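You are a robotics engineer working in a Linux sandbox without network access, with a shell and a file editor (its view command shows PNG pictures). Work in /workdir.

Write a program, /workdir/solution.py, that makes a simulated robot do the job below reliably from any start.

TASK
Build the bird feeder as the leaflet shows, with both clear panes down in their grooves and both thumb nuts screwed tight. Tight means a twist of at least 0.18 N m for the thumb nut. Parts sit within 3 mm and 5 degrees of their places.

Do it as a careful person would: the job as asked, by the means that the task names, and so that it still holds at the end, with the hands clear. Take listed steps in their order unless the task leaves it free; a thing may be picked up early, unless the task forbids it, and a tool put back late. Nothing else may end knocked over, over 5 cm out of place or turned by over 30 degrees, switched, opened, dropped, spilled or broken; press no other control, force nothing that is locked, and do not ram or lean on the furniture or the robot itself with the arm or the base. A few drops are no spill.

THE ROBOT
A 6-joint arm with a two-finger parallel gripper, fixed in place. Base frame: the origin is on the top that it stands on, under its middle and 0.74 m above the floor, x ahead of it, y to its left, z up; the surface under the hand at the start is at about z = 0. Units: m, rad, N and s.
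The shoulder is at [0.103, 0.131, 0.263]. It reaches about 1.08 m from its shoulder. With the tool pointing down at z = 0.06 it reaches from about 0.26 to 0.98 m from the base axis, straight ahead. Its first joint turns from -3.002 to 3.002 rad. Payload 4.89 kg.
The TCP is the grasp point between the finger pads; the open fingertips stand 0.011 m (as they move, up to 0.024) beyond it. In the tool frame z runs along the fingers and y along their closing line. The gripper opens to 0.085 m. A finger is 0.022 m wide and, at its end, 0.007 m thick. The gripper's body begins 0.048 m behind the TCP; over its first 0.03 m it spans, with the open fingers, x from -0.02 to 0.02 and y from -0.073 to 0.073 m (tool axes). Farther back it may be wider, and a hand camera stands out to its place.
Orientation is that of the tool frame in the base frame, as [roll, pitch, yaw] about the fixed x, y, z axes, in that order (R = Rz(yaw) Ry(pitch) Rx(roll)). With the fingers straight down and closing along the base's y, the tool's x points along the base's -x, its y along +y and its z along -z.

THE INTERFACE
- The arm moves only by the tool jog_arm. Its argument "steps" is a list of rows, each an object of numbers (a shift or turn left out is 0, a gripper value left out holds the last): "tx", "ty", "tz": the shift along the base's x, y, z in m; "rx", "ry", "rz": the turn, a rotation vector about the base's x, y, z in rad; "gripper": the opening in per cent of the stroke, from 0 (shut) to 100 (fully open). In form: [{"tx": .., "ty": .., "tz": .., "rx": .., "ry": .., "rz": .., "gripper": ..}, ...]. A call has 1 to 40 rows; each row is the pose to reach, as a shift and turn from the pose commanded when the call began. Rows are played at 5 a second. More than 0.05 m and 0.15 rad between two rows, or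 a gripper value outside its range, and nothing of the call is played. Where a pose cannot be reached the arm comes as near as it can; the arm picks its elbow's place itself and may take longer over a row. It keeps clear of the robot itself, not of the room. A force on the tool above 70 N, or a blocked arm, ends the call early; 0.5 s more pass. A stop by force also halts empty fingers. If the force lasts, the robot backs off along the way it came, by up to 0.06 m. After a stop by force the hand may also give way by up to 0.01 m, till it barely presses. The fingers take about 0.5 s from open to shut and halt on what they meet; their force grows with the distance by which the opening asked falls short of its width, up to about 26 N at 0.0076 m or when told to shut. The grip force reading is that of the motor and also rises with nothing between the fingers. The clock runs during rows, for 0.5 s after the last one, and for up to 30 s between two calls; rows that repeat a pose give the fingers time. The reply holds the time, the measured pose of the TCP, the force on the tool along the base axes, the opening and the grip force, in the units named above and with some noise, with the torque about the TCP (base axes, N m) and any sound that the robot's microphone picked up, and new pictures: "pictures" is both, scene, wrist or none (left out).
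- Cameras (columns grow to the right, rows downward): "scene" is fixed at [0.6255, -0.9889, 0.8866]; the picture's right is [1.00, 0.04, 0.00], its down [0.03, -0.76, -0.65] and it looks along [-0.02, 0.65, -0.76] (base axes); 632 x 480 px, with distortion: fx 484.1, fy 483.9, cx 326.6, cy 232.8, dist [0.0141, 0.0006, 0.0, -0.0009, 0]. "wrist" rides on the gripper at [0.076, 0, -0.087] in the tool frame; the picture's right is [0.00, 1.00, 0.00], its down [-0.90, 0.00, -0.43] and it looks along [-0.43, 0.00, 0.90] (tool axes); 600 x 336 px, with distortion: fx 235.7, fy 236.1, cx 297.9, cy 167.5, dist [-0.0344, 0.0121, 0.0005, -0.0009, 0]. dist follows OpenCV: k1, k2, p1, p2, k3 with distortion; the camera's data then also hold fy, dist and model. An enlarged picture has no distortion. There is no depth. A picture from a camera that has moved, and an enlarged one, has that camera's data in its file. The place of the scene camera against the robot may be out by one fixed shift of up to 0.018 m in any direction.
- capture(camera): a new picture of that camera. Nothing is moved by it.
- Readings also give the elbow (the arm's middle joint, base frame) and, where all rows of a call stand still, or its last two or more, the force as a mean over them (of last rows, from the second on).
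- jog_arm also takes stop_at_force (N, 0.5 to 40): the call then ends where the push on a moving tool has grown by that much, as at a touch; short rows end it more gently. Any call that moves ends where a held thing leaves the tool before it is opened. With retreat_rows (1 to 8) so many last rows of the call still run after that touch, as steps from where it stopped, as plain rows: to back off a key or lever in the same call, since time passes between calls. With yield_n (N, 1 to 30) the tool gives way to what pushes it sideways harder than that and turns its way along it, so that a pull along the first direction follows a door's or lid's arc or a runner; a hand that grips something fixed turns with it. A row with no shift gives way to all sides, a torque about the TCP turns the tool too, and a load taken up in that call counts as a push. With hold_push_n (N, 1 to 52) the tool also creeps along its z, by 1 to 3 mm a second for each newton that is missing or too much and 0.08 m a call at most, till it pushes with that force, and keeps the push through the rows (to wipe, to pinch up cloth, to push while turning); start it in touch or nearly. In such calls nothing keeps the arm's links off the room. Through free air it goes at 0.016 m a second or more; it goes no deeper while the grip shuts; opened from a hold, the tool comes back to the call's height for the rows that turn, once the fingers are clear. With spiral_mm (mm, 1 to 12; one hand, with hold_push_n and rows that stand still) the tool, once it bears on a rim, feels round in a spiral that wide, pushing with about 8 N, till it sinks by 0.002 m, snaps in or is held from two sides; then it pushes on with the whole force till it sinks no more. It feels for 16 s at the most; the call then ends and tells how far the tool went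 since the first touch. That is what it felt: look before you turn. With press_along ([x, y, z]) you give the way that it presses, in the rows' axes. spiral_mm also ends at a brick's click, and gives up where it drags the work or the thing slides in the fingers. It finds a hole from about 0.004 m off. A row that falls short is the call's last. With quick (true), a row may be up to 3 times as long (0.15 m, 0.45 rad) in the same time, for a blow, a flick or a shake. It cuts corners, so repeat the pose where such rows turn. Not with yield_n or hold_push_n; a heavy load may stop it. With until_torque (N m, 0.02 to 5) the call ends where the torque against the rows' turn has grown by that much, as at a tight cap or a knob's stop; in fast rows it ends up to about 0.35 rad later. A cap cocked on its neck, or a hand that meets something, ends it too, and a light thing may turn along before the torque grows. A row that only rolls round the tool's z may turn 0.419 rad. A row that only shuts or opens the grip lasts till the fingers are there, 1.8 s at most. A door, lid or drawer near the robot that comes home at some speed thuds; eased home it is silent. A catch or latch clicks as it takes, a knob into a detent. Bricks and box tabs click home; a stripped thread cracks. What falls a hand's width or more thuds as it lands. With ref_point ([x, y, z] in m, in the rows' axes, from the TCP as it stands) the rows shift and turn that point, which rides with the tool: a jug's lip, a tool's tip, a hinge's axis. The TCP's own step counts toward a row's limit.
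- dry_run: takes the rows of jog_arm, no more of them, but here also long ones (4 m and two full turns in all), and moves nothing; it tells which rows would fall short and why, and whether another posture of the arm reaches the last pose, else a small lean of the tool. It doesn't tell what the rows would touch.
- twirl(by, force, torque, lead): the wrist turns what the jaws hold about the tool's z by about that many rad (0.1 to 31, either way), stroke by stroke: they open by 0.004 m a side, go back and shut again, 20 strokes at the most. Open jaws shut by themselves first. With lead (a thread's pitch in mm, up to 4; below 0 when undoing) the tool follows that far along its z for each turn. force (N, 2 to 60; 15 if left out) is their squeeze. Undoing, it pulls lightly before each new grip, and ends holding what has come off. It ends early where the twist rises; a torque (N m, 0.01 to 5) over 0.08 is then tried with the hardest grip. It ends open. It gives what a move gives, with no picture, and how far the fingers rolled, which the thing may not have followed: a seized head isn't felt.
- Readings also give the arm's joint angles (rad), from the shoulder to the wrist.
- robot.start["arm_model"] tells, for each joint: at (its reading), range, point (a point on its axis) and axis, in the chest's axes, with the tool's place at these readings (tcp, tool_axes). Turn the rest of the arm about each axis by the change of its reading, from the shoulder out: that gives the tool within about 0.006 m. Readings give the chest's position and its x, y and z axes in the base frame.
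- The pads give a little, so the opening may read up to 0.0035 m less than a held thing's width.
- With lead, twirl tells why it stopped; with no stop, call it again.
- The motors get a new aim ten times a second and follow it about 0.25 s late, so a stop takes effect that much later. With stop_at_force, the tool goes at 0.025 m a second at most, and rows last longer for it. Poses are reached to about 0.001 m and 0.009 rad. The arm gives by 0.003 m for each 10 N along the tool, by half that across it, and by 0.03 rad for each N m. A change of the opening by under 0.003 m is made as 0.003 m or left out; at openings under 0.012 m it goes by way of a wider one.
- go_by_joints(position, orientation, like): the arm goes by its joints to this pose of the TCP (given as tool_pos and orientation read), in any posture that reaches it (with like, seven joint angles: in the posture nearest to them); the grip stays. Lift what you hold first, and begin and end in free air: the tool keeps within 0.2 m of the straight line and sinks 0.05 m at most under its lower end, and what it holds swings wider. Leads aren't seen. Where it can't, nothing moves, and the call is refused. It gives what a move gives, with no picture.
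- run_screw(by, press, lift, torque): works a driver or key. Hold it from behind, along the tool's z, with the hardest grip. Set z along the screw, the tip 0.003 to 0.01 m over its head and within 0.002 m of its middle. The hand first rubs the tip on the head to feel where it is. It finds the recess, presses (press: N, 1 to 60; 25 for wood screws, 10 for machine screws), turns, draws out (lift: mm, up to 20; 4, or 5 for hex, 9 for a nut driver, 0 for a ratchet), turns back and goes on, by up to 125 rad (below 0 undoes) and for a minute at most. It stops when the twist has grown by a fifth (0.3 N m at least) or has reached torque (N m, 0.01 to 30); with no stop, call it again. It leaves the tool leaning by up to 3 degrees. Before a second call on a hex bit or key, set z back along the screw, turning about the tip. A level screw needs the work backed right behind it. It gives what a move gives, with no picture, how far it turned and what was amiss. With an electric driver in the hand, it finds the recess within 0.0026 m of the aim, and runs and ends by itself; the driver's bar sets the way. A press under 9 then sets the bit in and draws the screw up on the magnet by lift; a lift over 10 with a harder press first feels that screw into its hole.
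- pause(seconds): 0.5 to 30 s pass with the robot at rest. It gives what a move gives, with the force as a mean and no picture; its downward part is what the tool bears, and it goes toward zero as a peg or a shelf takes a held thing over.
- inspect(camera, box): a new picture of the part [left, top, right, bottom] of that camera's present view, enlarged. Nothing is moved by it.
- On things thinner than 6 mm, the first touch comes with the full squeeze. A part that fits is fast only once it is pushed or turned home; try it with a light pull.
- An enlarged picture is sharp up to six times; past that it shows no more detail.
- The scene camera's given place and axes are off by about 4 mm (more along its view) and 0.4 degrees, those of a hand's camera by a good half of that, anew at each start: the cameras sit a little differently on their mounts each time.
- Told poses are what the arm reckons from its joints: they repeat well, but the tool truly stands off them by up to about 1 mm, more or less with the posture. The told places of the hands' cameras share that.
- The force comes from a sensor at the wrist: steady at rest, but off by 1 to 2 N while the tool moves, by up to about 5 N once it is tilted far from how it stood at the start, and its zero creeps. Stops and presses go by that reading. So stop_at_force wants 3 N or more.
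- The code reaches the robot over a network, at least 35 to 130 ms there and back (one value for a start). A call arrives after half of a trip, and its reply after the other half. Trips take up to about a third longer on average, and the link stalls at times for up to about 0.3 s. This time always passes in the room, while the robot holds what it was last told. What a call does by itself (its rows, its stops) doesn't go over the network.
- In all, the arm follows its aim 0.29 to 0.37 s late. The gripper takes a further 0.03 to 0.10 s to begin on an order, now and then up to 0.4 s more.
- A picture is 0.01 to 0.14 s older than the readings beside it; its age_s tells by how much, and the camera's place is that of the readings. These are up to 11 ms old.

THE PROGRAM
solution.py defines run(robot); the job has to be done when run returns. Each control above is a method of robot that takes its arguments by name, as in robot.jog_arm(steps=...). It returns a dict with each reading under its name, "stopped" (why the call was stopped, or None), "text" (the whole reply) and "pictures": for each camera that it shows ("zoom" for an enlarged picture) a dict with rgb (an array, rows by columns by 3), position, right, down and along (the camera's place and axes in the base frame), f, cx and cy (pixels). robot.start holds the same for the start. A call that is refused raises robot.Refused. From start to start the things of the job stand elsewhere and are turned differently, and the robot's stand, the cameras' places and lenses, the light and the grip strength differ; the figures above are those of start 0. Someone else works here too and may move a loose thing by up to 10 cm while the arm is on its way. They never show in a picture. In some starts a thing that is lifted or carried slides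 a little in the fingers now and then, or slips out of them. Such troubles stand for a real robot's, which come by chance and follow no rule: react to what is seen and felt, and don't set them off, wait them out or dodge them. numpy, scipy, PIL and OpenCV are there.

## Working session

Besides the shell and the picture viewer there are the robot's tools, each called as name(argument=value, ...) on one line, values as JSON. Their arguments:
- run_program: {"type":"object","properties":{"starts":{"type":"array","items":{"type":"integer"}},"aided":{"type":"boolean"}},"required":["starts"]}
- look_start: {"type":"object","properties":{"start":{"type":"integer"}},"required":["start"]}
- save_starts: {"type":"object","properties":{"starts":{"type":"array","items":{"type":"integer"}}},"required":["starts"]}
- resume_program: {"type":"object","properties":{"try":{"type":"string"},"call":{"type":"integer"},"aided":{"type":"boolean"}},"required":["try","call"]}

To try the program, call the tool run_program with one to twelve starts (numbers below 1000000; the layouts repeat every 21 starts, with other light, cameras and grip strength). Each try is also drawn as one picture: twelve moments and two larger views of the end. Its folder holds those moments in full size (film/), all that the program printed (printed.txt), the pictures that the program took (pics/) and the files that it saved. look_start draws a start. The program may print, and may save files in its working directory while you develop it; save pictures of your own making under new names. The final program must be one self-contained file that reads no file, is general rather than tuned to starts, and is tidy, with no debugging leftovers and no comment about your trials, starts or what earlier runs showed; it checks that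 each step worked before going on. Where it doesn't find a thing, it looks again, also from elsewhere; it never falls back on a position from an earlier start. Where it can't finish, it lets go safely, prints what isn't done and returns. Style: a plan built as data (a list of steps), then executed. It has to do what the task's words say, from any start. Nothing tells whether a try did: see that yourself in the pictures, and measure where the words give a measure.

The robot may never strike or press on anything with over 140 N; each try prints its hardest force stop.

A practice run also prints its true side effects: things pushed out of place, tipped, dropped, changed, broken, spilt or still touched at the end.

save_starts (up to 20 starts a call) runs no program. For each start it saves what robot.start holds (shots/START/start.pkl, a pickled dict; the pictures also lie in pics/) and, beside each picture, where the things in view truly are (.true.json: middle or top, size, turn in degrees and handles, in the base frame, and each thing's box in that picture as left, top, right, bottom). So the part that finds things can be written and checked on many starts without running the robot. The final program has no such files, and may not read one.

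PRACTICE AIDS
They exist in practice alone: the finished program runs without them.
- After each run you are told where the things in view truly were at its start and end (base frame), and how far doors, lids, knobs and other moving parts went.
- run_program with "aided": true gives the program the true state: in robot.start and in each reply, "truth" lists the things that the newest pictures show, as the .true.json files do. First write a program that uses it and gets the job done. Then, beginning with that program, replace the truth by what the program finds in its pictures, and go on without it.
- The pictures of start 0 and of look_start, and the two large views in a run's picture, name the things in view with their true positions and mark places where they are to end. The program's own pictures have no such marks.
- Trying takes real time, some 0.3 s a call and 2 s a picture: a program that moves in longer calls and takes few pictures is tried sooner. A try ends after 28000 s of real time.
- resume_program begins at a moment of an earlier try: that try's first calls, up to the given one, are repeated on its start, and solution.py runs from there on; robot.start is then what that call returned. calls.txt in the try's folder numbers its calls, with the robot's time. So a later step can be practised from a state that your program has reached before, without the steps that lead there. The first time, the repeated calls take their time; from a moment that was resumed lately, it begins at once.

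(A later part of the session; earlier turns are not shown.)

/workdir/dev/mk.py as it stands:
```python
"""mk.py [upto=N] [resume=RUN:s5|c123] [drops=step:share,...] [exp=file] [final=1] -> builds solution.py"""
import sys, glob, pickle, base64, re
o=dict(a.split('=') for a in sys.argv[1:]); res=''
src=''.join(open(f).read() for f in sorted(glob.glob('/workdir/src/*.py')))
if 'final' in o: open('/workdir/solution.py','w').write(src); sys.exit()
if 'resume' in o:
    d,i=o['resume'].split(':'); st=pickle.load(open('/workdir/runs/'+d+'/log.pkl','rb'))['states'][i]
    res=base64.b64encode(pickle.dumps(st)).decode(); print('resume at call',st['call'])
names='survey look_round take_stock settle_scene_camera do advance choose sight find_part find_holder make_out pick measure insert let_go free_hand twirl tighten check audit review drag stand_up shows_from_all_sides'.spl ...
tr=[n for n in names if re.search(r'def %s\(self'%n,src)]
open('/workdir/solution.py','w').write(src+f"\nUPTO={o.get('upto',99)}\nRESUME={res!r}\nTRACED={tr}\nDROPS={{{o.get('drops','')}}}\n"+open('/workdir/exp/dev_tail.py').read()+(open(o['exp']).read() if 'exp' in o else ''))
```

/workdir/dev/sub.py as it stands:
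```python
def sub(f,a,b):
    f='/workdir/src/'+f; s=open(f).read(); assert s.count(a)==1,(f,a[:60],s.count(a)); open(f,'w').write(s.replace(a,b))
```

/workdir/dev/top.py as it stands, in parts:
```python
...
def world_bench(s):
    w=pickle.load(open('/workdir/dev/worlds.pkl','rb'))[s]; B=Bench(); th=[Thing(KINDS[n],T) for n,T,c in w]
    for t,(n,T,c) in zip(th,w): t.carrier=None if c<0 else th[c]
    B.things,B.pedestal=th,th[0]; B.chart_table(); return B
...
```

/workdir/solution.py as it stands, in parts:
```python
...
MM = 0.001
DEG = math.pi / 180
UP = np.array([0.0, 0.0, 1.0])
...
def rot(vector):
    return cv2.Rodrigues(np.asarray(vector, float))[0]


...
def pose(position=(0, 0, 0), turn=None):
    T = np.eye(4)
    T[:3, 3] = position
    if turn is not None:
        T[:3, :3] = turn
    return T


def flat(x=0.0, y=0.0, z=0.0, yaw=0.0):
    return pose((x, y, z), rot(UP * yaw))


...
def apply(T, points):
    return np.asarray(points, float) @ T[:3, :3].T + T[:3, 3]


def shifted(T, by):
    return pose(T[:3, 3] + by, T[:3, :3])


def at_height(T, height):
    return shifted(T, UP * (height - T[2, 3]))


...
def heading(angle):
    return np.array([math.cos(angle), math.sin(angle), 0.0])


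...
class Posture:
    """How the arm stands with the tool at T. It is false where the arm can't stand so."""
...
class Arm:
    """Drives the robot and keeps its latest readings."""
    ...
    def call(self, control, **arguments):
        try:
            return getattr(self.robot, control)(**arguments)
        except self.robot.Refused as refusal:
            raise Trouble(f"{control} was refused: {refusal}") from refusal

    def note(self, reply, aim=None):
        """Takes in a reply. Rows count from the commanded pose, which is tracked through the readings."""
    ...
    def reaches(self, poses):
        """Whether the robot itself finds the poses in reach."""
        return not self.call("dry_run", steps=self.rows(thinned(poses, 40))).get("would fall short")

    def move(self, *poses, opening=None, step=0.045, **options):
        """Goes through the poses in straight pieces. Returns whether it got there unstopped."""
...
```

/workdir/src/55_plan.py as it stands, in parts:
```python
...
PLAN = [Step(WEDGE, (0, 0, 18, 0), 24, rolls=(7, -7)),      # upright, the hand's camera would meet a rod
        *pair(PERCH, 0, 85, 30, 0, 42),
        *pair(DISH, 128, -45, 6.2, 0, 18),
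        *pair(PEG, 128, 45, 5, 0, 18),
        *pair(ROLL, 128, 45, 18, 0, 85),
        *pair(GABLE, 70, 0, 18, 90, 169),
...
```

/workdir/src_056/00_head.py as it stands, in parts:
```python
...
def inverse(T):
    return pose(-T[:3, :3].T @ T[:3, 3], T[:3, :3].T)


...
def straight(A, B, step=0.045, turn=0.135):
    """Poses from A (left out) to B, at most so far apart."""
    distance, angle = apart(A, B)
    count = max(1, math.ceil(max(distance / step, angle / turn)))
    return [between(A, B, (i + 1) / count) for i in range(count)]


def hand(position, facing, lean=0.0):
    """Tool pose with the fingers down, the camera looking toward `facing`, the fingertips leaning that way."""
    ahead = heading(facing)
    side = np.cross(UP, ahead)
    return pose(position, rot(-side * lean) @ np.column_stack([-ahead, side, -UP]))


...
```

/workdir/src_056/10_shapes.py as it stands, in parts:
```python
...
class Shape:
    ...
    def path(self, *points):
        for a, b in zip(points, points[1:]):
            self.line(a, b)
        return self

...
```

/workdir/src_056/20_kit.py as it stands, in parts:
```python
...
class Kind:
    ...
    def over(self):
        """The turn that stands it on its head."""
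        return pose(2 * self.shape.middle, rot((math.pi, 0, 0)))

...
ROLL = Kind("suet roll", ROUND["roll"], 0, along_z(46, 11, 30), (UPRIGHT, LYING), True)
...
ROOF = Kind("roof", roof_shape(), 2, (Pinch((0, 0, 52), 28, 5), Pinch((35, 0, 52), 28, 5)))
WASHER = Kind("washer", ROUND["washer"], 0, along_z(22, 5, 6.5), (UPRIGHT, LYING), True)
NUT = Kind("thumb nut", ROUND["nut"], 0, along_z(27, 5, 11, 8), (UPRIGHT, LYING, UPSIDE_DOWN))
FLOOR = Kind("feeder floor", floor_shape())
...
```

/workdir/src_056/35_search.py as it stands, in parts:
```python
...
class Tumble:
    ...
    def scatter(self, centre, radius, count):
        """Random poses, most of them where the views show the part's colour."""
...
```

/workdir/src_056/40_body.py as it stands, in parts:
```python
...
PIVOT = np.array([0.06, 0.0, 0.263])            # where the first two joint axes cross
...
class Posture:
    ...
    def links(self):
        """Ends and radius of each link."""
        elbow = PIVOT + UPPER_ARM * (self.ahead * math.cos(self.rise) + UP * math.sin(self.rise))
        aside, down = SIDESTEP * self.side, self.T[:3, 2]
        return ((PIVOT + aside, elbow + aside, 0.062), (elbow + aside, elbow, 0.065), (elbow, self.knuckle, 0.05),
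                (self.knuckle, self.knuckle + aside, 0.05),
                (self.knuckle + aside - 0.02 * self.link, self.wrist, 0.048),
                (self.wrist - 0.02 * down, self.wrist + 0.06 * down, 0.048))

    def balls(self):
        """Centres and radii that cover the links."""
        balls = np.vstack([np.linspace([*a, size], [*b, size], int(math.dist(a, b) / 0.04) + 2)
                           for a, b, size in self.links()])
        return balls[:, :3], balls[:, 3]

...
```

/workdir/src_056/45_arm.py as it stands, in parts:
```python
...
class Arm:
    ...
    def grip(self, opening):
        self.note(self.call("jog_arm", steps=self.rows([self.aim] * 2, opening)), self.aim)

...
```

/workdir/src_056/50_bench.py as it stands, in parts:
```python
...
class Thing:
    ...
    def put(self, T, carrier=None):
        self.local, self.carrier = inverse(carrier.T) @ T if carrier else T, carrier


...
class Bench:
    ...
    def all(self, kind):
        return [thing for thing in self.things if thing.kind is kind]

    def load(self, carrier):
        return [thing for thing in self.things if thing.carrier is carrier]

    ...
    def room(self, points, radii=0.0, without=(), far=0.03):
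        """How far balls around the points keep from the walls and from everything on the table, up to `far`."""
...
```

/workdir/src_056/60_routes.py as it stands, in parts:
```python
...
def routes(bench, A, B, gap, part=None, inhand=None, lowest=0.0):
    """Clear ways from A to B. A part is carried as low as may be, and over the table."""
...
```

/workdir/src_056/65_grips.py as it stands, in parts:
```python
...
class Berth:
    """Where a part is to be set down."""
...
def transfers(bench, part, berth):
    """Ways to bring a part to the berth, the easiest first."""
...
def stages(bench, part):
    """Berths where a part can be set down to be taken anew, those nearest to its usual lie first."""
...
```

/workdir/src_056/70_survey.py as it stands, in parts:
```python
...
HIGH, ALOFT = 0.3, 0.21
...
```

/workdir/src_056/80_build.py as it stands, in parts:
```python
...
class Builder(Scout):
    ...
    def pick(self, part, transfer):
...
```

View /workdir/dev/o.png

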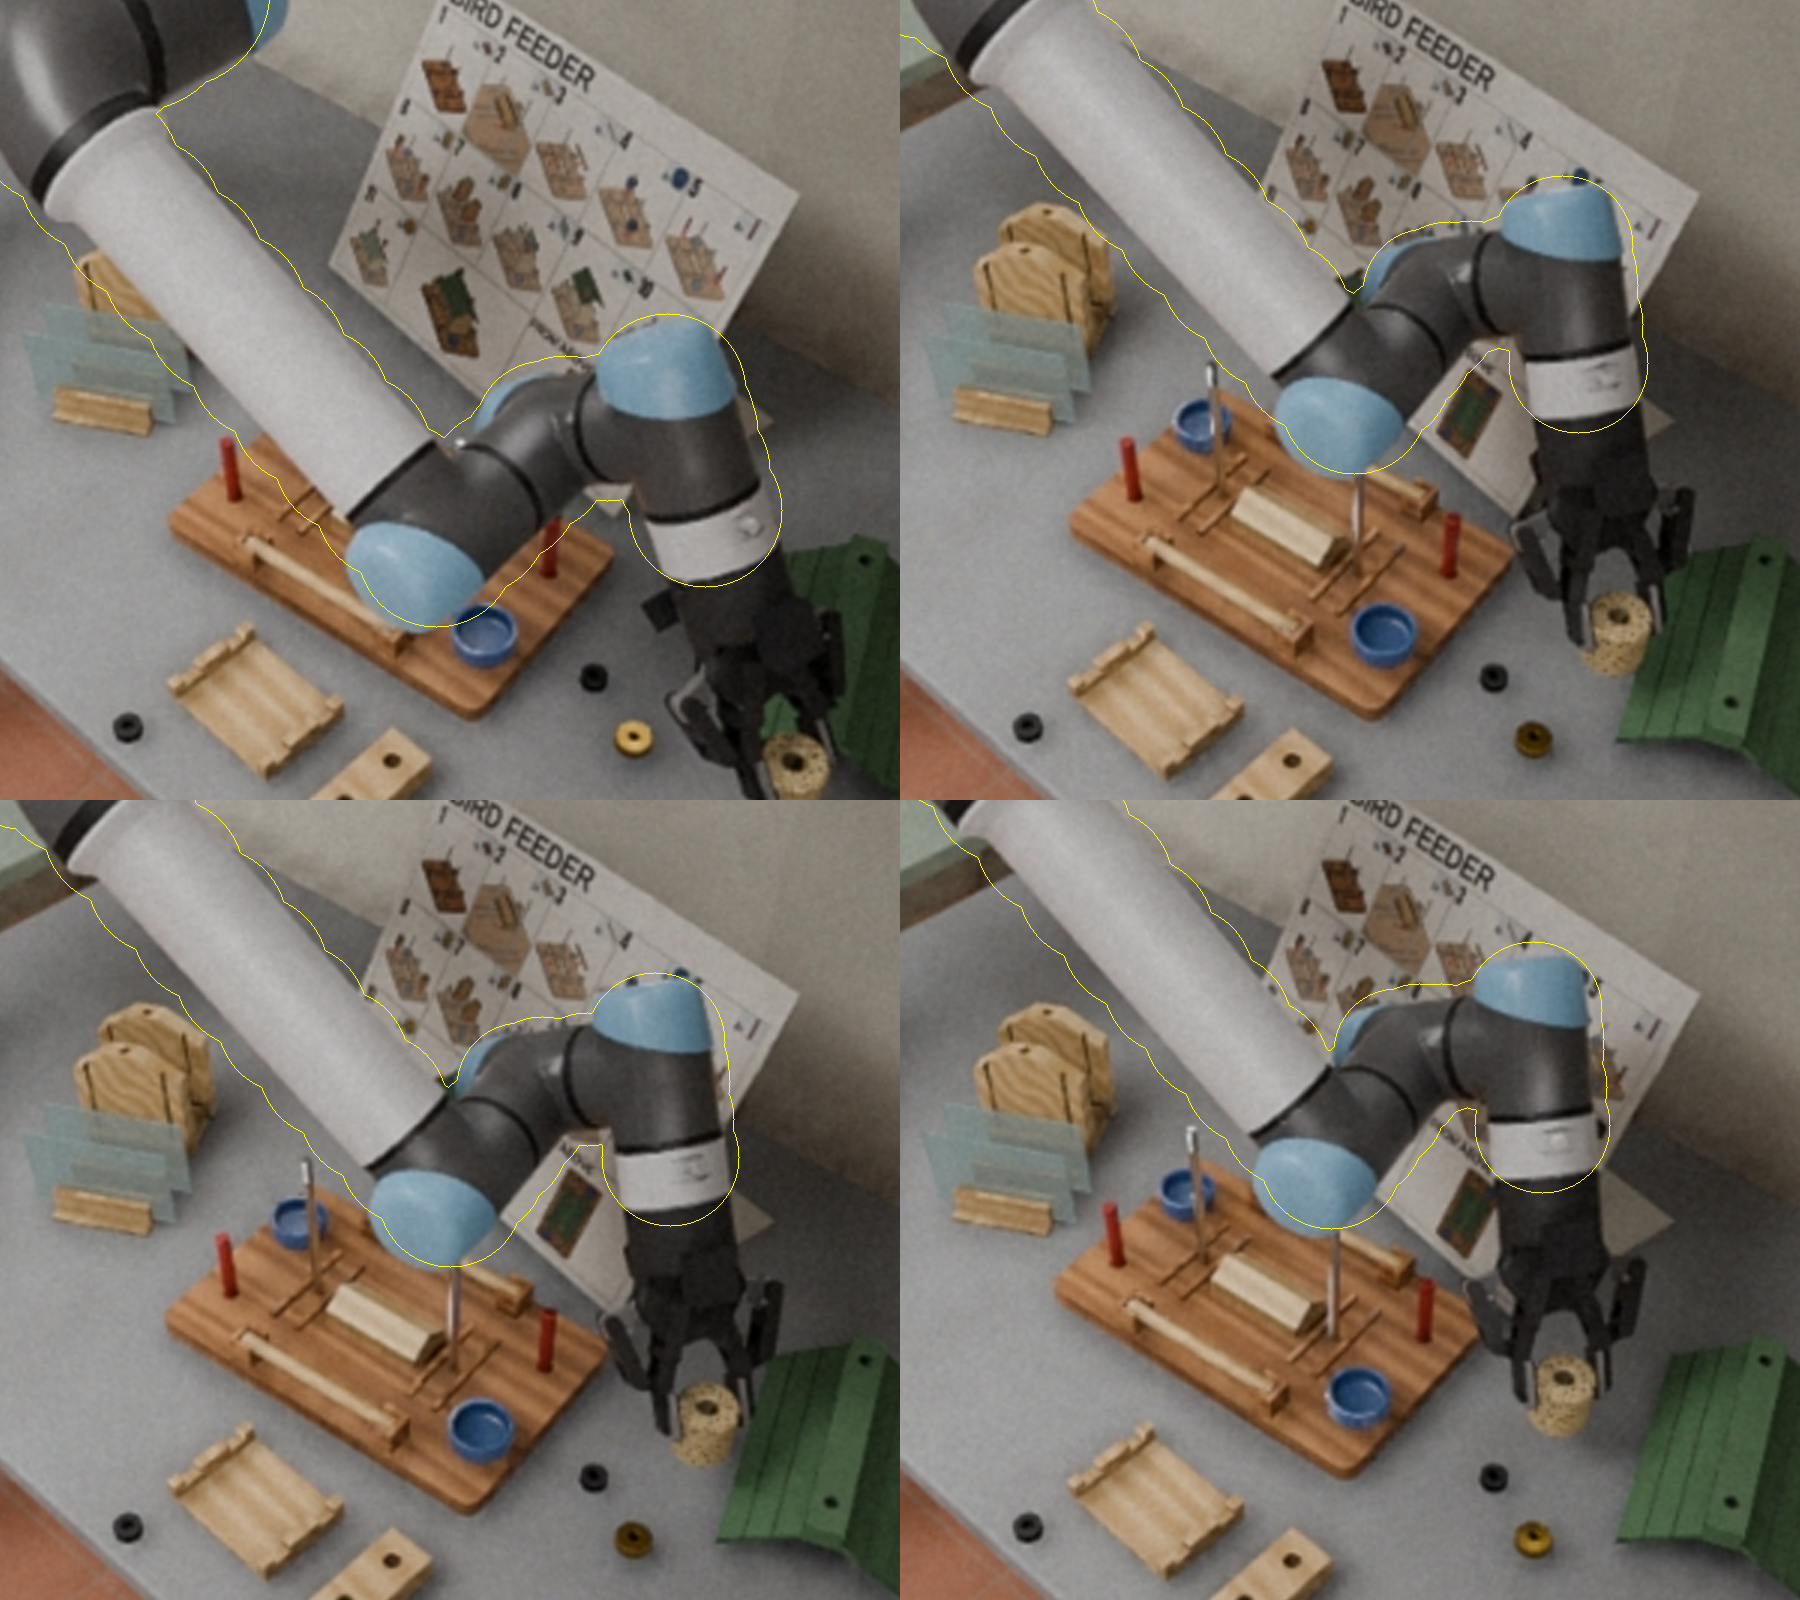

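```bash
cd /workdir && cat > exp/x_probe.py <<'EOF'


def run(robot):
    first = robot.pause(seconds=0.5)
    caps = {c: robot.capture(camera=c) for c in ("wrist", "scene")}
    class R:
        start = dict(first, pictures={c: caps[c]["pictures"][c] for c in caps}); Refused = robot.Refused
        def __getattr__(self, n): return getattr(robot, n)
    arm = Arm(R())
    arm.move(at_height(arm.aim, 0.17))
    def tip():
        f = [x for x in robot.capture(camera="scene")["truth"] if "floor" in x["name"]][0]
        return apply(flat(*f["centre"][:2], 0, f["yaw"] * DEG), (0.07, 0, 0.169))
    def place(rod, a, s, lean):
        T = pose([0.8, -0.46, 0.17])
        for _ in range(30):
            sw = Posture(T).swing if _ else -0.55
            z = heading(sw) * math.sin(lean) - UP * math.cos(lean); y = heading(sw + math.pi / 2)
            T = pose(T[:3, 3], np.column_stack([np.cross(y, z), y, z]) @ rot((0, 0, math.pi * 0.85)))
            S = Posture(T)
            T = shifted(T, rod - a * S.ahead - s * S.side + UP * 0.125 - S.knuckle)
        return T
    for a, s in ((0, 0), (0, -45), (0, 60), (0, 134), (-45, 134), (-45, 0), (-100, 0), (35, 0), (45, 134), (0, 170)):
        rod = tip(); T = place(rod, a * MM, s * MM, 38 * DEG)
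        if not arm.reaches([T]): print(a, s, "out of reach"); continue
        arm.move(T); arm.move(shifted(T, -UP * 0.03), step=6 * MM); base = arm.T[2, 3] - (T[2, 3] - 0.03); got = None
        for d in np.arange(0.034, 0.105, 0.004):
            goal = shifted(T, -UP * d)
            if goal[2, 3] < 0.062: break
            arm.note(arm.call("jog_arm", steps=[{"tz": -0.004}] * 2))
            lag = arm.T[2, 3] - goal[2, 3] - base
            if lag > 2.5 * MM or arm.stopped: got = lag; break
        S = Posture(arm.T); off = rod - S.knuckle
        print(a, s, "contact" if got else "free", "ahead %.0f side %.0f up %.0f" % (off @ S.ahead / MM, off @ S.side / MM, off[2] / MM), "lag %.1f" % (lag / MM), np.round(arm.T[:3, 3], 3), arm.force, "forearm pitch %.0f" % ((S.rise - S.bend) / DEG))
        arm.move(T)
EOF
python3 dev/mk.py final=1 && cat exp/x_probe.py >> solution.py
```

```text
(no output)
```

resume_program(try="056_start135", call=216, aided=true)

```text
start 135: the program ran to its end; ended at 586 s after 197 calls; force stops 0; side effects: bt suet1 is still touched; picture: runs/062_start135/film.png
truly, at the start (base frame, m): feeder floor middle [0.573, -0.311, 0.085], turned -39.0 degrees; gable middle [0.35, -0.056, 0.061], turned -106.0 degrees; hopper pane middle [0.325, -0.141, 0.044], turned -16.0 degrees; perch middle [0.453, -0.478, 0.02], turned -46.0 degrees; suet peg middle [0.535, -0.564, 0.045], turned -46.0 degrees; suet roll middle [0.713, -0.772, 0.023], turned -162.0 degrees; water dish middle [0.276, -0.368, 0.017], turned 85.0 degrees; sealing washer middle [0.373, -0.481, 0.005], turned 149.0 degrees; gable middle [0.366, -0.002, 0.061], turned -106.0 degrees; hopper pane middle [0.336, -0.103, 0.044], turned -16.0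 degrees; perch middle [0.484, -0.448, 0.02], turned -46.0 degrees; suet peg middle [0.57, -0.53, 0.045], turned -46.0 degrees; suet roll middle [0.86, -0.668, 0.023], turned -106.0 degrees; water dish middle [0.243, -0.209, 0.017], turned 40.0 degrees; sealing washer middle [0.726, -0.452, 0.005], turned -127.0 degrees; seed wedge middle [0.379, -0.352, 0.013], turned -57.0 degrees
truly, at the end (base frame, m): feeder floor middle [0.574, -0.314, 0.085], turned -40.0 degrees; gable middle [0.35, -0.056, 0.061], turned -106.0 degrees; hopper pane middle [0.325, -0.141, 0.044], turned -16.0 degrees; perch middle [0.52, -0.38, 0.036], turned -40.0 degrees; suet roll middle [0.713, -0.772, 0.023], turned -162.0 degrees; water dish middle [0.643, -0.431, 0.023], turned 124.0 degrees; sealing washer middle [0.373, -0.481, 0.005], turned 149.0 degrees; hopper pane middle [0.336, -0.103, 0.044], turned -16.0 degrees; perch middle [0.629, -0.249, 0.036], turned -40.0 degrees; suet roll middle [0.769, -0.558, 0.152], turned 76.0 degrees; sealing washer middle [0.726, -0.452, 0.005], turned -127.0 degrees; seed wedge middle [0.575, -0.314, 0.031], turned -40.0 degrees; feeder roof middle [0.912, -0.452, 0.029], turned -113.0 degrees; thumb nut middle [0.748, -0.513, 0.008], turned 152.0 degrees; thumb nut middle [0.631, -0.613, 0.008], turned -26.0 degrees; peg block middle [0.552, -0.547, 0.013], turned -46.0 degrees
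0 0 contact ahead 0 side 1 up -65 lag 3.8 [ 0.892 -0.363  0.106] [ 0.7  1.7 -0.6] forearm pitch -39
0 -45 free ahead 1 side -45 up -22 lag 0.1 [ 0.912 -0.304  0.062] [ 1.2  0.9 -0.9] forearm pitch -43
0 60 contact ahead -1 side 60 up -39 lag 4.1 [ 0.852 -0.444  0.079] [ 0.8  2.6 -0.6] forearm pitch -41
0 134 contact ahead 0 side 134 up -50 lag 5.8 [ 0.792 -0.517  0.091] [ 0.8  2.3 -0.1] forearm pitch -42
-45 134 contact ahead -47 side 135 up -36 lag 2.8 [ 0.825 -0.549  0.076] [ 0.9  2.  -0.2] forearm pitch -36
-45 0 contact ahead -44 side -0 up -53 lag 6.2 [ 0.929 -0.392  0.096] [1.6 2.5 8.6] forearm pitch -33
-100 0 free ahead -101 side -1 up -22 lag -0.3 [ 0.975 -0.421  0.061] [ 0.7  1.5 -0.2] forearm pitch -25
35 0 contact ahead 35 side 1 up -59 lag 7.1 [ 0.862 -0.351  0.102] [ 0.8  2.1 -0.4] forearm pitch -44
45 134 free ahead 45 side 135 up -22 lag -0.5 [ 0.76  -0.486  0.062] [0.5 1.5 0.5] forearm pitch -50
0 170 free ahead -1 side 171 up -25 lag 1.7 [ 0.757 -0.551  0.064] [0.9 2.  0.2] forearm pitch -45
```

```bash
cd /workdir; cat dev/t9.py | head -70; grep -n "hand_room" src/*.py | cut -c1-170; ls runs/*/log.pkl | wc -l; nproc
```

```text
"""Monte Carlo: moved things, is there a transfer?"""
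exec(open('/workdir/dev/lib.py').read())
import collections
rng=np.random.default_rng(int(sys.argv[1])); N=int(sys.argv[2]); C=collections.defaultdict(lambda:[0,0,0]); bad=[]
for s in sys.argv[3:]:
    B=world_bench(int(s)); F=B.all(FLOOR)[0]
    for n,step in enumerate(PLAN):
        part=min([p for p in B.all(step.kind) if p.carrier is not F],key=lambda p:math.dist(p.place,F.place))
        thing=part.carrier or part; T0=thing.T
        for k in range(N+1):
            if k and not scatter(B,thing,rng): continue
            t=next(transfers(B,part,Berth(F,step.settings,step.travel)),None)
            u=t or next((t for b in stages(B,part) for t in transfers(B,part,b)),None)
            c=C[step.kind.name]; c[0]+=1; c[1]+=not t; c[2]+=not u
            if not u: bad.append((int(s),n,thing.T)); print(s,n,step.kind.name,'moved' if k else 'ORIGINAL','r=%.3f'%math.hypot(*(part.place-PIVOT)[:2]),part.place[:2],'room %.0f'%(1000*B.room(part.skin,0.0,B.group(thing)[0],.08)),flush=True)
            thing.put(T0)
        part.put(F.T@step.seat,F)
print(dict(C)); pickle.dump(bad,open(f'/workdir/dev/bad{sys.argv[1]}.pkl','wb'))
src/50_bench.py:155:    def hand_room(self, T, gap, without=()):
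src/60_routes.py:64:        least = np.clip(min(bench.hand_room(T, gap, without) for T in (A, B)) - 1 * MM, -25 * MM, 1 * MM)
src/60_routes.py:65:        return abs(np.diff(rolls)).max() < 1 and all(bench.hand_room(T, gap, without) > least for T in poses)
src/65_grips.py:103:            near = bench.hand_room(T, gap, without)
src/65_grips.py:107:                    room = room > 2 * MM and min(room, bench.hand_room(shifted(T, way * back), gap, without))
src/67_shifts.py:30:        return all(bench.hand_room(shifted(H, step), 0.0, (part,)) > 2 * MM for step in steps)
src/70_survey.py:82:            path = self.bench.hand_room(T, STROKE) > 20 * MM and self.route(T, STROKE, lowest)
src/80_build.py:138:        if best.match < 0.3 or self.bench.hand_room(goal, arm.gap, (part,)) < -1 * MM:
156
2
```

```bash
cd /workdir && sed -n 85,169p src/65_grips.py; sed -n '/def room/,/def hand_room/p' src/50_bench.py; cat dev/lib.py | grep -n "def \|^exec\|^for\|^import" ; sed -n '/def world_bench/,/^def /p' dev/top.py dev/lib.py
```

```text
    tilt, cant = np.arccos(np.clip(-up[:, 2], -1, 1)), np.arcsin(np.minimum(abs(up[:, 1]), 1))
    lowest = np.min(up[:, :3] @ fingertips(grip.width).T, 1) + up[:, 3]
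    fine = (tilt < 72 * DEG) & (cant < (65 if kind.turns else 25) * DEG) & (lowest > grip.graze)
    return np.where(fine, tilt / (20 * DEG) + cant / (8 * DEG), np.inf)


def stance(bench, kind, grip, frames, without=(), slanting=False):
    """The best way for the hand to stand at a part that is at one of the frames, or None."""
    tools, effort, best = frames @ grip.tool, efforts(grip, frames, kind), None
    postures = {i: Posture(tools[i]) for i in np.flatnonzero(effort < np.inf)}
    for least, i in sorted((effort[i] + posture.strain(), i) for i, posture in postures.items() if posture)[:30]:
        if best and least > best.cost - 0.3:
            break
        T = tools[i]
        if bench.room(apply(T, fingertips(grip.width)), 0.0, without) < grip.graze:
            continue
        for narrow, play in enumerate((16 * MM, 9 * MM)):
            gap = min(grip.width + play, STROKE)
            near = bench.hand_room(T, gap, without)
            for slant, way in enumerate([UP] + [-T[:3, 2]] * slanting):
                room = near
                for back in (0.015, 0.035, 0.06):
                    room = room > 2 * MM and min(room, bench.hand_room(shifted(T, way * back), gap, without))
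                cost = least + 0.8 * max(6 - room / MM, 0) + narrow + slant
                if room > 2 * MM and (not best or cost < best.cost):
                    best = Stance(cost, i, gap, way)
                if room > 6 * MM:
                    break
            if room > 6 * MM:
                break
    return best


def transfers(bench, part, berth):
    """Ways to bring a part to the berth, the easiest first."""
    kind, ready = part.kind, []
    turns = turns_of(kind, part.T)
    seats = np.concatenate([seat @ turns_of(kind, seat) for seat in berth.seats])
    here, there = part.T @ turns, berth.T @ seats
    bounds = [(grip.cost + efforts(grip, here, kind).min(), grip) for grip in grips(kind)]
    bounds = [(bound + efforts(grip, there, kind).min(), grip) for bound, grip in bounds if bound < np.inf]
    for bound, grip in sorted((pair for pair in bounds if pair[0] < np.inf), key=lambda pair: pair[0]):
        ready.sort(key=lambda transfer: transfer.cost)
        while ready and ready[0].cost < bound + 1:
            yield ready.pop(0)
        pick = stance(bench, kind, grip, here, slanting=not part.carrier)
        put = pick and stance(bench, kind, grip, there, (part,))
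        if put:
            ready.append(Transfer(grip, turns[pick.index], pick, berth, seats[put.index], put))
    yield from sorted(ready, key=lambda transfer: transfer.cost)


def clearings(bench, part, most=3):
    """Free places on the table that are handy for the arm."""
    relief = Relief(bench.but([part]))
    places = square(relief.HALF * relief.CELL - 1e-9, relief.CELL)
    room = np.minimum(ndimage.distance_transform_edt(relief.heights == 0) * relief.CELL, bench.inland(places) + 15 * MM)
    worth = np.minimum(room, 0.1) - 0.15 * abs(np.linalg.norm((places - PIVOT)[..., :2], axis=-1) - 0.55)
    worth -= 0.04 * np.linalg.norm(places - part.place, axis=-1) + (room < 0.8 * part.kind.shape.radius + 12 * MM)
    for _ in range(most):
        best = np.unravel_index(worth.argmax(), worth.shape)
        if worth[best] > -0.5:
            yield places[best]
        worth -= np.linalg.norm(places - places[best], axis=-1) < 0.08


def stages(bench, part):
    """Berths where a part can be set down to be taken anew, those nearest to its usual lie first."""
    kind, places = part.kind, list(clearings(bench, part))

    def new(T):
        return all(math.dist(apply(T, kind.shape.middle)[:2], apply(U, kind.shape.middle)[:2]) > 0.03
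                   or apart(kind.nearest(T, U), U)[1] > 50 * DEG for U in (part.T, *part.past))

    for rank, rest in enumerate(kind.rests):
        if rank < kind.propped:
            yield from (Berth(holder, [T @ rest], 20 * MM) for holder, T in bench.vacancies(part)
                        if new(holder.T @ T @ rest))
            continue
        for place in places:
            yaws = np.arange(12 if kind.turns or abs(rest[2, 2]) < 0.9 else 1) * 30 * DEG
            seats = [flat(*place, yaw) @ rest for yaw in yaws]
            seats = [T for T in seats if new(T) and bench.room(apply(T, kind.shape.skin), 0.0, (part,)) > 8 * MM]
            if seats:
                yield Berth(None, seats)
    def room(self, points, radii=0.0, without=(), far=0.03):
        """How far balls around the points keep from the walls and from everything on the table, up to `far`."""
        radii = np.broadcast_to(radii, len(points))
        far = min([far] + [wall[3] - np.max(points @ wall[:3] + radii) for wall in self.walls])
        low, high = points.min(0) - radii.max(), points.max(0) + radii.max()
        for thing in self.but(without):
            shape, T = thing.kind.shape, thing.T
            middle = apply(T, shape.middle)
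            if math.dist(middle, np.clip(middle, low, high)) < shape.radius + far:
                local = (points - T[:3, 3]) @ T[:3, :3]
                outside = np.maximum(shape.bounds[0] - local, local - shape.bounds[1]).max(1)
                near = outside - radii < far
                if near.any():
                    gaps = np.maximum(distances(local[near], shape.solids), outside[near])
                    far = min(far, np.min(gaps - radii[near]))
        return far

    def hand_room(self, T, gap, without=()):
1:import sys, pickle, glob, json, time, os
5:for _f in sorted(glob.glob('/workdir/src/*.py')):
8:def overlay(view, items, k=2, others=(), label=None, gamma=0.7):
17:def shapefit(build, par, T, views, freedom, mount=None, reaches=(3,3,2,2,1.5,1,1,.8,.6,.6), others=(), sig=2.0, fixed=()):
39:def mounts_of(log):
42:def view_of(l, mounts):
45:def views_of(log, tags, mounts, zoom=None):
47:def true_floor(D):
50:def load_world(s):
59:    def __init__(self, name):
63:    def view(self,i):
67:    def bench(self,i=None,world=None):
74:    def show(self,i,names=None,k=1,at=None):
78:def sheet(ims,cols=2,out='/workdir/dev/o.png',w=None):
83:def find(R,tag,name=None,zoom=None,cam=None):
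89:def at_call(R,call): return [i for i,l in enumerate(R.log) if l['call']==call][0]
90:exec(open('/workdir/dev/top.py').read())
def world_bench(s):
    w=pickle.load(open('/workdir/dev/worlds.pkl','rb'))[s]; B=Bench(); th=[Thing(KINDS[n],T) for n,T,c in w]
    for t,(n,T,c) in zip(th,w): t.carrier=None if c<0 else th[c]
    B.things,B.pedestal=th,th[0]; B.chart_table(); return B
def scatter(B,thing,rng,clear=10*MM):
```

```bash
cd /workdir && python3 - <<'EOF'
exec(open('/workdir/dev/sub.py').read())
sub('40_body.py','''        return ((PIVOT + aside, elbow + aside, 0.062), (elbow + aside, elbow, 0.065), (elbow, self.knuckle, 0.05),
                (self.knuckle, self.knuckle + aside, 0.05),
''','''        return ((PIVOT + aside, elbow + aside, 0.062), (elbow + aside, elbow, 0.065),
                (elbow, self.knuckle, 0.072),       # the forearm takes more room than its shell shows
                (self.knuckle, self.knuckle + aside, 0.05),
''')
EOF
cat > dev/t71.py <<'EOF'
"""old against new forearm: is there a transfer with a carry and a way there?"""
exec(open('/workdir/dev/lib.py').read())
import collections
NEW=Posture.links
def OLD(self): l=list(NEW(self)); l[2]=(l[2][0],l[2][1],0.05); return l
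rng=np.random.default_rng(int(sys.argv[1])); N=int(sys.argv[2]); C=collections.Counter()
class Fake(Builder):
    def __init__(self,B): self.bench=B
def plan(B,part,step,F):
    b=Fake(B)
    for staged,berth in enumerate(chain([Berth(F,step.settings,step.travel)],stages(B,part))):
        for t in islice(transfers(B,part,berth),6):
            lift=b.lift(part,t); home=hand(F.place*[1,1,0]+UP*.25,math.atan2(*(F.place-PIVOT)[1::-1]))
            way=next(routes(B,home,b.over(part,t),t.pick.opening,None,None,ALOFT),None)
            carry=way and next(routes(B,lift[-1],t.hover,t.grip.width,part,inverse(t.grip.tool)),None)
            if carry: return staged>0,t,carry
def link_room(B,path,part):
    return min(B.room(*Posture(T).balls(),(B.pedestal,part),0.03) for U,V in zip(path,path[1:]) for T in straight(U,V,.02))
for s in sys.argv[3:]:
    B=world_bench(int(s)); F=B.all(FLOOR)[0]
    for n,step in enumerate(PLAN):
        part=min([p for p in B.all(step.kind) if p.carrier is not F],key=lambda p:math.dist(p.place,F.place))
        thing=part.carrier or part; T0=thing.T
        for k in range(1+N*(step.kind in (ROLL,ROOF,WASHER,NUT))):
            if k and not scatter(B,thing,rng): continue
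            Posture.links=OLD; o=plan(B,part,step,F); Posture.links=NEW
            tag='moved' if k else 'ORIG'; C[tag]+=1
            if not o: C[tag+' none before']+=1
            elif (room:=link_room(B,o[2],part))<8*MM:
                w=plan(B,part,step,F); C[tag+' close']+=1; C[tag+' hit']+=room<-6*MM; C[tag+' lost']+=not w
                print(s,n,step.kind.name,tag,'old room %.0f'%(room/MM),'->',w and 'staged %d cost %.1f (was %.1f) room %.0f top %.0f (was %.0f)'%(w[0],w[1].cost,o[1].cost,link_room(B,w[2],part)/MM,max(T[2,3] for T in w[2])/MM,max(T[2,3] for T in o[2])/MM),flush=True)
            thing.put(T0)
        part.put(F.T@step.seat,F)
print(dict(C))
EOF
python3 -c "import pickle;print(sorted(pickle.load(open('dev/worlds.pkl','rb'))))"
(timeout 1700 python3 dev/t71.py 1 3 0 1 2 3 4 5 6 7 8 9 > dev/t71a.txt 2>&1 &) ; (timeout 1700 python3 dev/t71.py 2 3 10 11 12 13 14 15 16 17 18 19 > dev/t71b.txt 2>&1 &); sleep 420; cat dev/t71a.txt dev/t71b.txt
```

```text
[0, 1, 2, 3, 4, 5, 6, 7, 8, 9, 10, 11, 12, 13, 14, 15, 16, 17, 18, 19]
2 17 thumb nut moved old room 5 -> staged 0 cost 9.7 (was 8.9) room 5 top 225 (was 225)
8 8 suet roll moved old room 1 -> staged 0 cost 6.7 (was 6.7) room 1 top 158 (was 158)
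9 7 suet roll ORIG old room -16 -> staged 0 cost 5.1 (was 4.9) room 30 top 260 (was 158)
9 7 suet roll moved old room -16 -> staged 0 cost 5.3 (was 5.0) room 8 top 159 (was 173)
{'ORIG': 180, 'moved': 210, 'moved none before': 8, 'moved close': 3, 'moved hit': np.int64(1), 'moved lost': 0, 'ORIG close': 1, 'ORIG hit': np.int64(1), 'ORIG lost': 0, 'ORIG none before': 1}
16 15 washer ORIG old room 2 -> staged 0 cost 8.7 (was 8.9) room 27 top 260 (was 260)
16 15 washer moved old room 6 -> staged 0 cost 5.5 (was 5.5) room 6 top 223 (was 223)
{'ORIG': 180, 'moved': 210, 'moved none before': 8, 'ORIG none before': 1, 'ORIG close': 1, 'ORIG hit': np.int64(0), 'ORIG lost': 0, 'moved close': 1, 'moved hit': np.int64(0), 'moved lost': 0}
```

```bash
cd /workdir && python3 dev/t70.py 2>&1 | sed -n '1,18p' | cut -c1-100 && python3 - <<'EOF'
import pickle,numpy as np
r=pickle.load(open('dev/route135.pkl','rb'))
open('exp/x_probe.py','w').write('''

ROUTE = %r
def run(robot):
    first = robot.pause(seconds=0.5)
    caps = {c: robot.capture(camera=c) for c in ("wrist", "scene")}
    class R:
        start = dict(first, pictures={c: caps[c]["pictures"][c] for c in caps}); Refused = robot.Refused
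        def __getattr__(self, n): return getattr(robot, n)
    arm = Arm(R())
    print(arm.move(*[np.array(T) for T in ROUTE[1:]], step=17 * MM), np.round(arm.T[:3, 3], 3))
    print([(x["centre"], x["yaw"]) for x in robot.capture(camera="scene")["truth"] if "floor" in x["name"]])
''' % [np.round(T,6).tolist() for T in r])
EOF
python3 dev/mk.py final=1 && cp solution.py solution_064_final.py && rm -rf src_064 && cp -r src src_064 && cat exp/x_probe.py >> solution.py
```

```text
route 0 47 row38 [ 0.712 -0.375  0.26 ]
[ 0.796 -0.714  0.057] hand-feeder 152 links-feeder 113 room 22
[ 0.796 -0.714  0.108] hand-feeder 179 links-feeder 139 room 30
[ 0.796 -0.714  0.158] hand-feeder 215 links-feeder 160 room 30
[ 0.796 -0.714  0.209] hand-feeder 255 links-feeder 191 room 30
[ 0.796 -0.714  0.26 ] hand-feeder 285 links-feeder 207 room 30
[ 0.793 -0.669  0.26 ] hand-feeder 243 links-feeder 197 room 30
[ 0.788 -0.626  0.26 ] hand-feeder 206 links-feeder 176 room 30
[ 0.78  -0.584  0.26 ] hand-feeder 175 links-feeder 166 room 30
[ 0.771 -0.542  0.26 ] hand-feeder 150 links-feeder 167 room 30
[ 0.76  -0.502  0.26 ] hand-feeder 137 links-feeder 171 room 30
[ 0.748 -0.462  0.26 ] hand-feeder 131 links-feeder 169 room 30
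[ 0.733 -0.424  0.26 ] hand-feeder 117 links-feeder 174 room 30
[ 0.718 -0.387  0.26 ] hand-feeder 96 links-feeder 179 room 30
[ 0.7   -0.352  0.26 ] hand-feeder 79 links-feeder 184 room 30
[ 0.7   -0.352  0.216] hand-feeder 46 links-feeder 141 room 30
[ 0.7   -0.352  0.172] hand-feeder 34 links-feeder 97 room 25
route 1 56 row38 [ 0.738 -0.437  0.33 ]
```

resume_program(try="056_start135", call=216, aided=true)

```text
start 135: the program ran to its end; ended at 379 s after 6 calls; force stops 0; side effects: bt suet1 is still touched; picture: runs/063_start135/film.png
truly, at the start (base frame, m): feeder floor middle [0.573, -0.311, 0.085], turned -39.0 degrees; gable middle [0.35, -0.056, 0.061], turned -106.0 degrees; hopper pane middle [0.325, -0.141, 0.044], turned -16.0 degrees; perch middle [0.453, -0.478, 0.02], turned -46.0 degrees; suet peg middle [0.535, -0.564, 0.045], turned -46.0 degrees; suet roll middle [0.713, -0.772, 0.023], turned -162.0 degrees; water dish middle [0.276, -0.368, 0.017], turned 85.0 degrees; sealing washer middle [0.373, -0.481, 0.005], turned 149.0 degrees; gable middle [0.366, -0.002, 0.061], turned -106.0 degrees; hopper pane middle [0.336, -0.103, 0.044], turned -16.0 degrees; perch middle [0.484, -0.448, 0.02], turned -46.0 degrees; suet peg middle [0.57, -0.53, 0.045], turned -46.0 degrees; suet roll middle [0.86, -0.668, 0.023], turned -106.0 degrees; water dish middle [0.243, -0.209, 0.017], turned 40.0 degrees; sealing washer middle [0.726, -0.452, 0.005], turned -127.0 degrees; seed wedge middle [0.379, -0.352, 0.013], turned -57.0 degrees
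truly, at the end (base frame, m): feeder floor middle [0.573, -0.311, 0.085], turned -39.0 degrees; gable middle [0.35, -0.056, 0.061], turned -106.0 degrees; hopper pane middle [0.325, -0.141, 0.044], turned -16.0 degrees; perch middle [0.519, -0.377, 0.036], turned -39.0 degrees; suet peg middle [0.445, -0.264, 0.046], turned -40.0 degrees; suet roll middle [0.713, -0.772, 0.023], turned -162.0 degrees; water dish middle [0.643, -0.427, 0.023], turned 125.0 degrees; sealing washer middle [0.373, -0.481, 0.005], turned 149.0 degrees; gable middle [0.366, -0.002, 0.061], turned -106.0 degrees; hopper pane middle [0.336, -0.103, 0.044], turned -16.0 degrees; perch middle [0.627, -0.246, 0.036], turned -40.0 degrees; suet peg middle [0.7, -0.357, 0.046], turned -22.0 degrees; suet roll middle [0.7, -0.359, 0.14], turned -156.0 degrees; water dish middle [0.502, -0.195, 0.023], turned 59.0 degrees; sealing washer middle [0.726, -0.452, 0.005], turned -127.0 degrees; seed wedge middle [0.573, -0.31, 0.031], turned -40.0 degrees
True [ 0.7   -0.352  0.157]
[([0.573, -0.311, 0.085], -39.0)]
```

```bash
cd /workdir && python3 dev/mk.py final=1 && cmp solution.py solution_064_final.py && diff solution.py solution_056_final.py
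```

```text
1006,1007c1006
<         return ((PIVOT + aside, elbow + aside, 0.062), (elbow + aside, elbow, 0.065),
<                 (elbow, self.knuckle, 0.072),       # the forearm takes more room than its shell shows
---
>         return ((PIVOT + aside, elbow + aside, 0.062), (elbow + aside, elbow, 0.065), (elbow, self.knuckle, 0.05),
```

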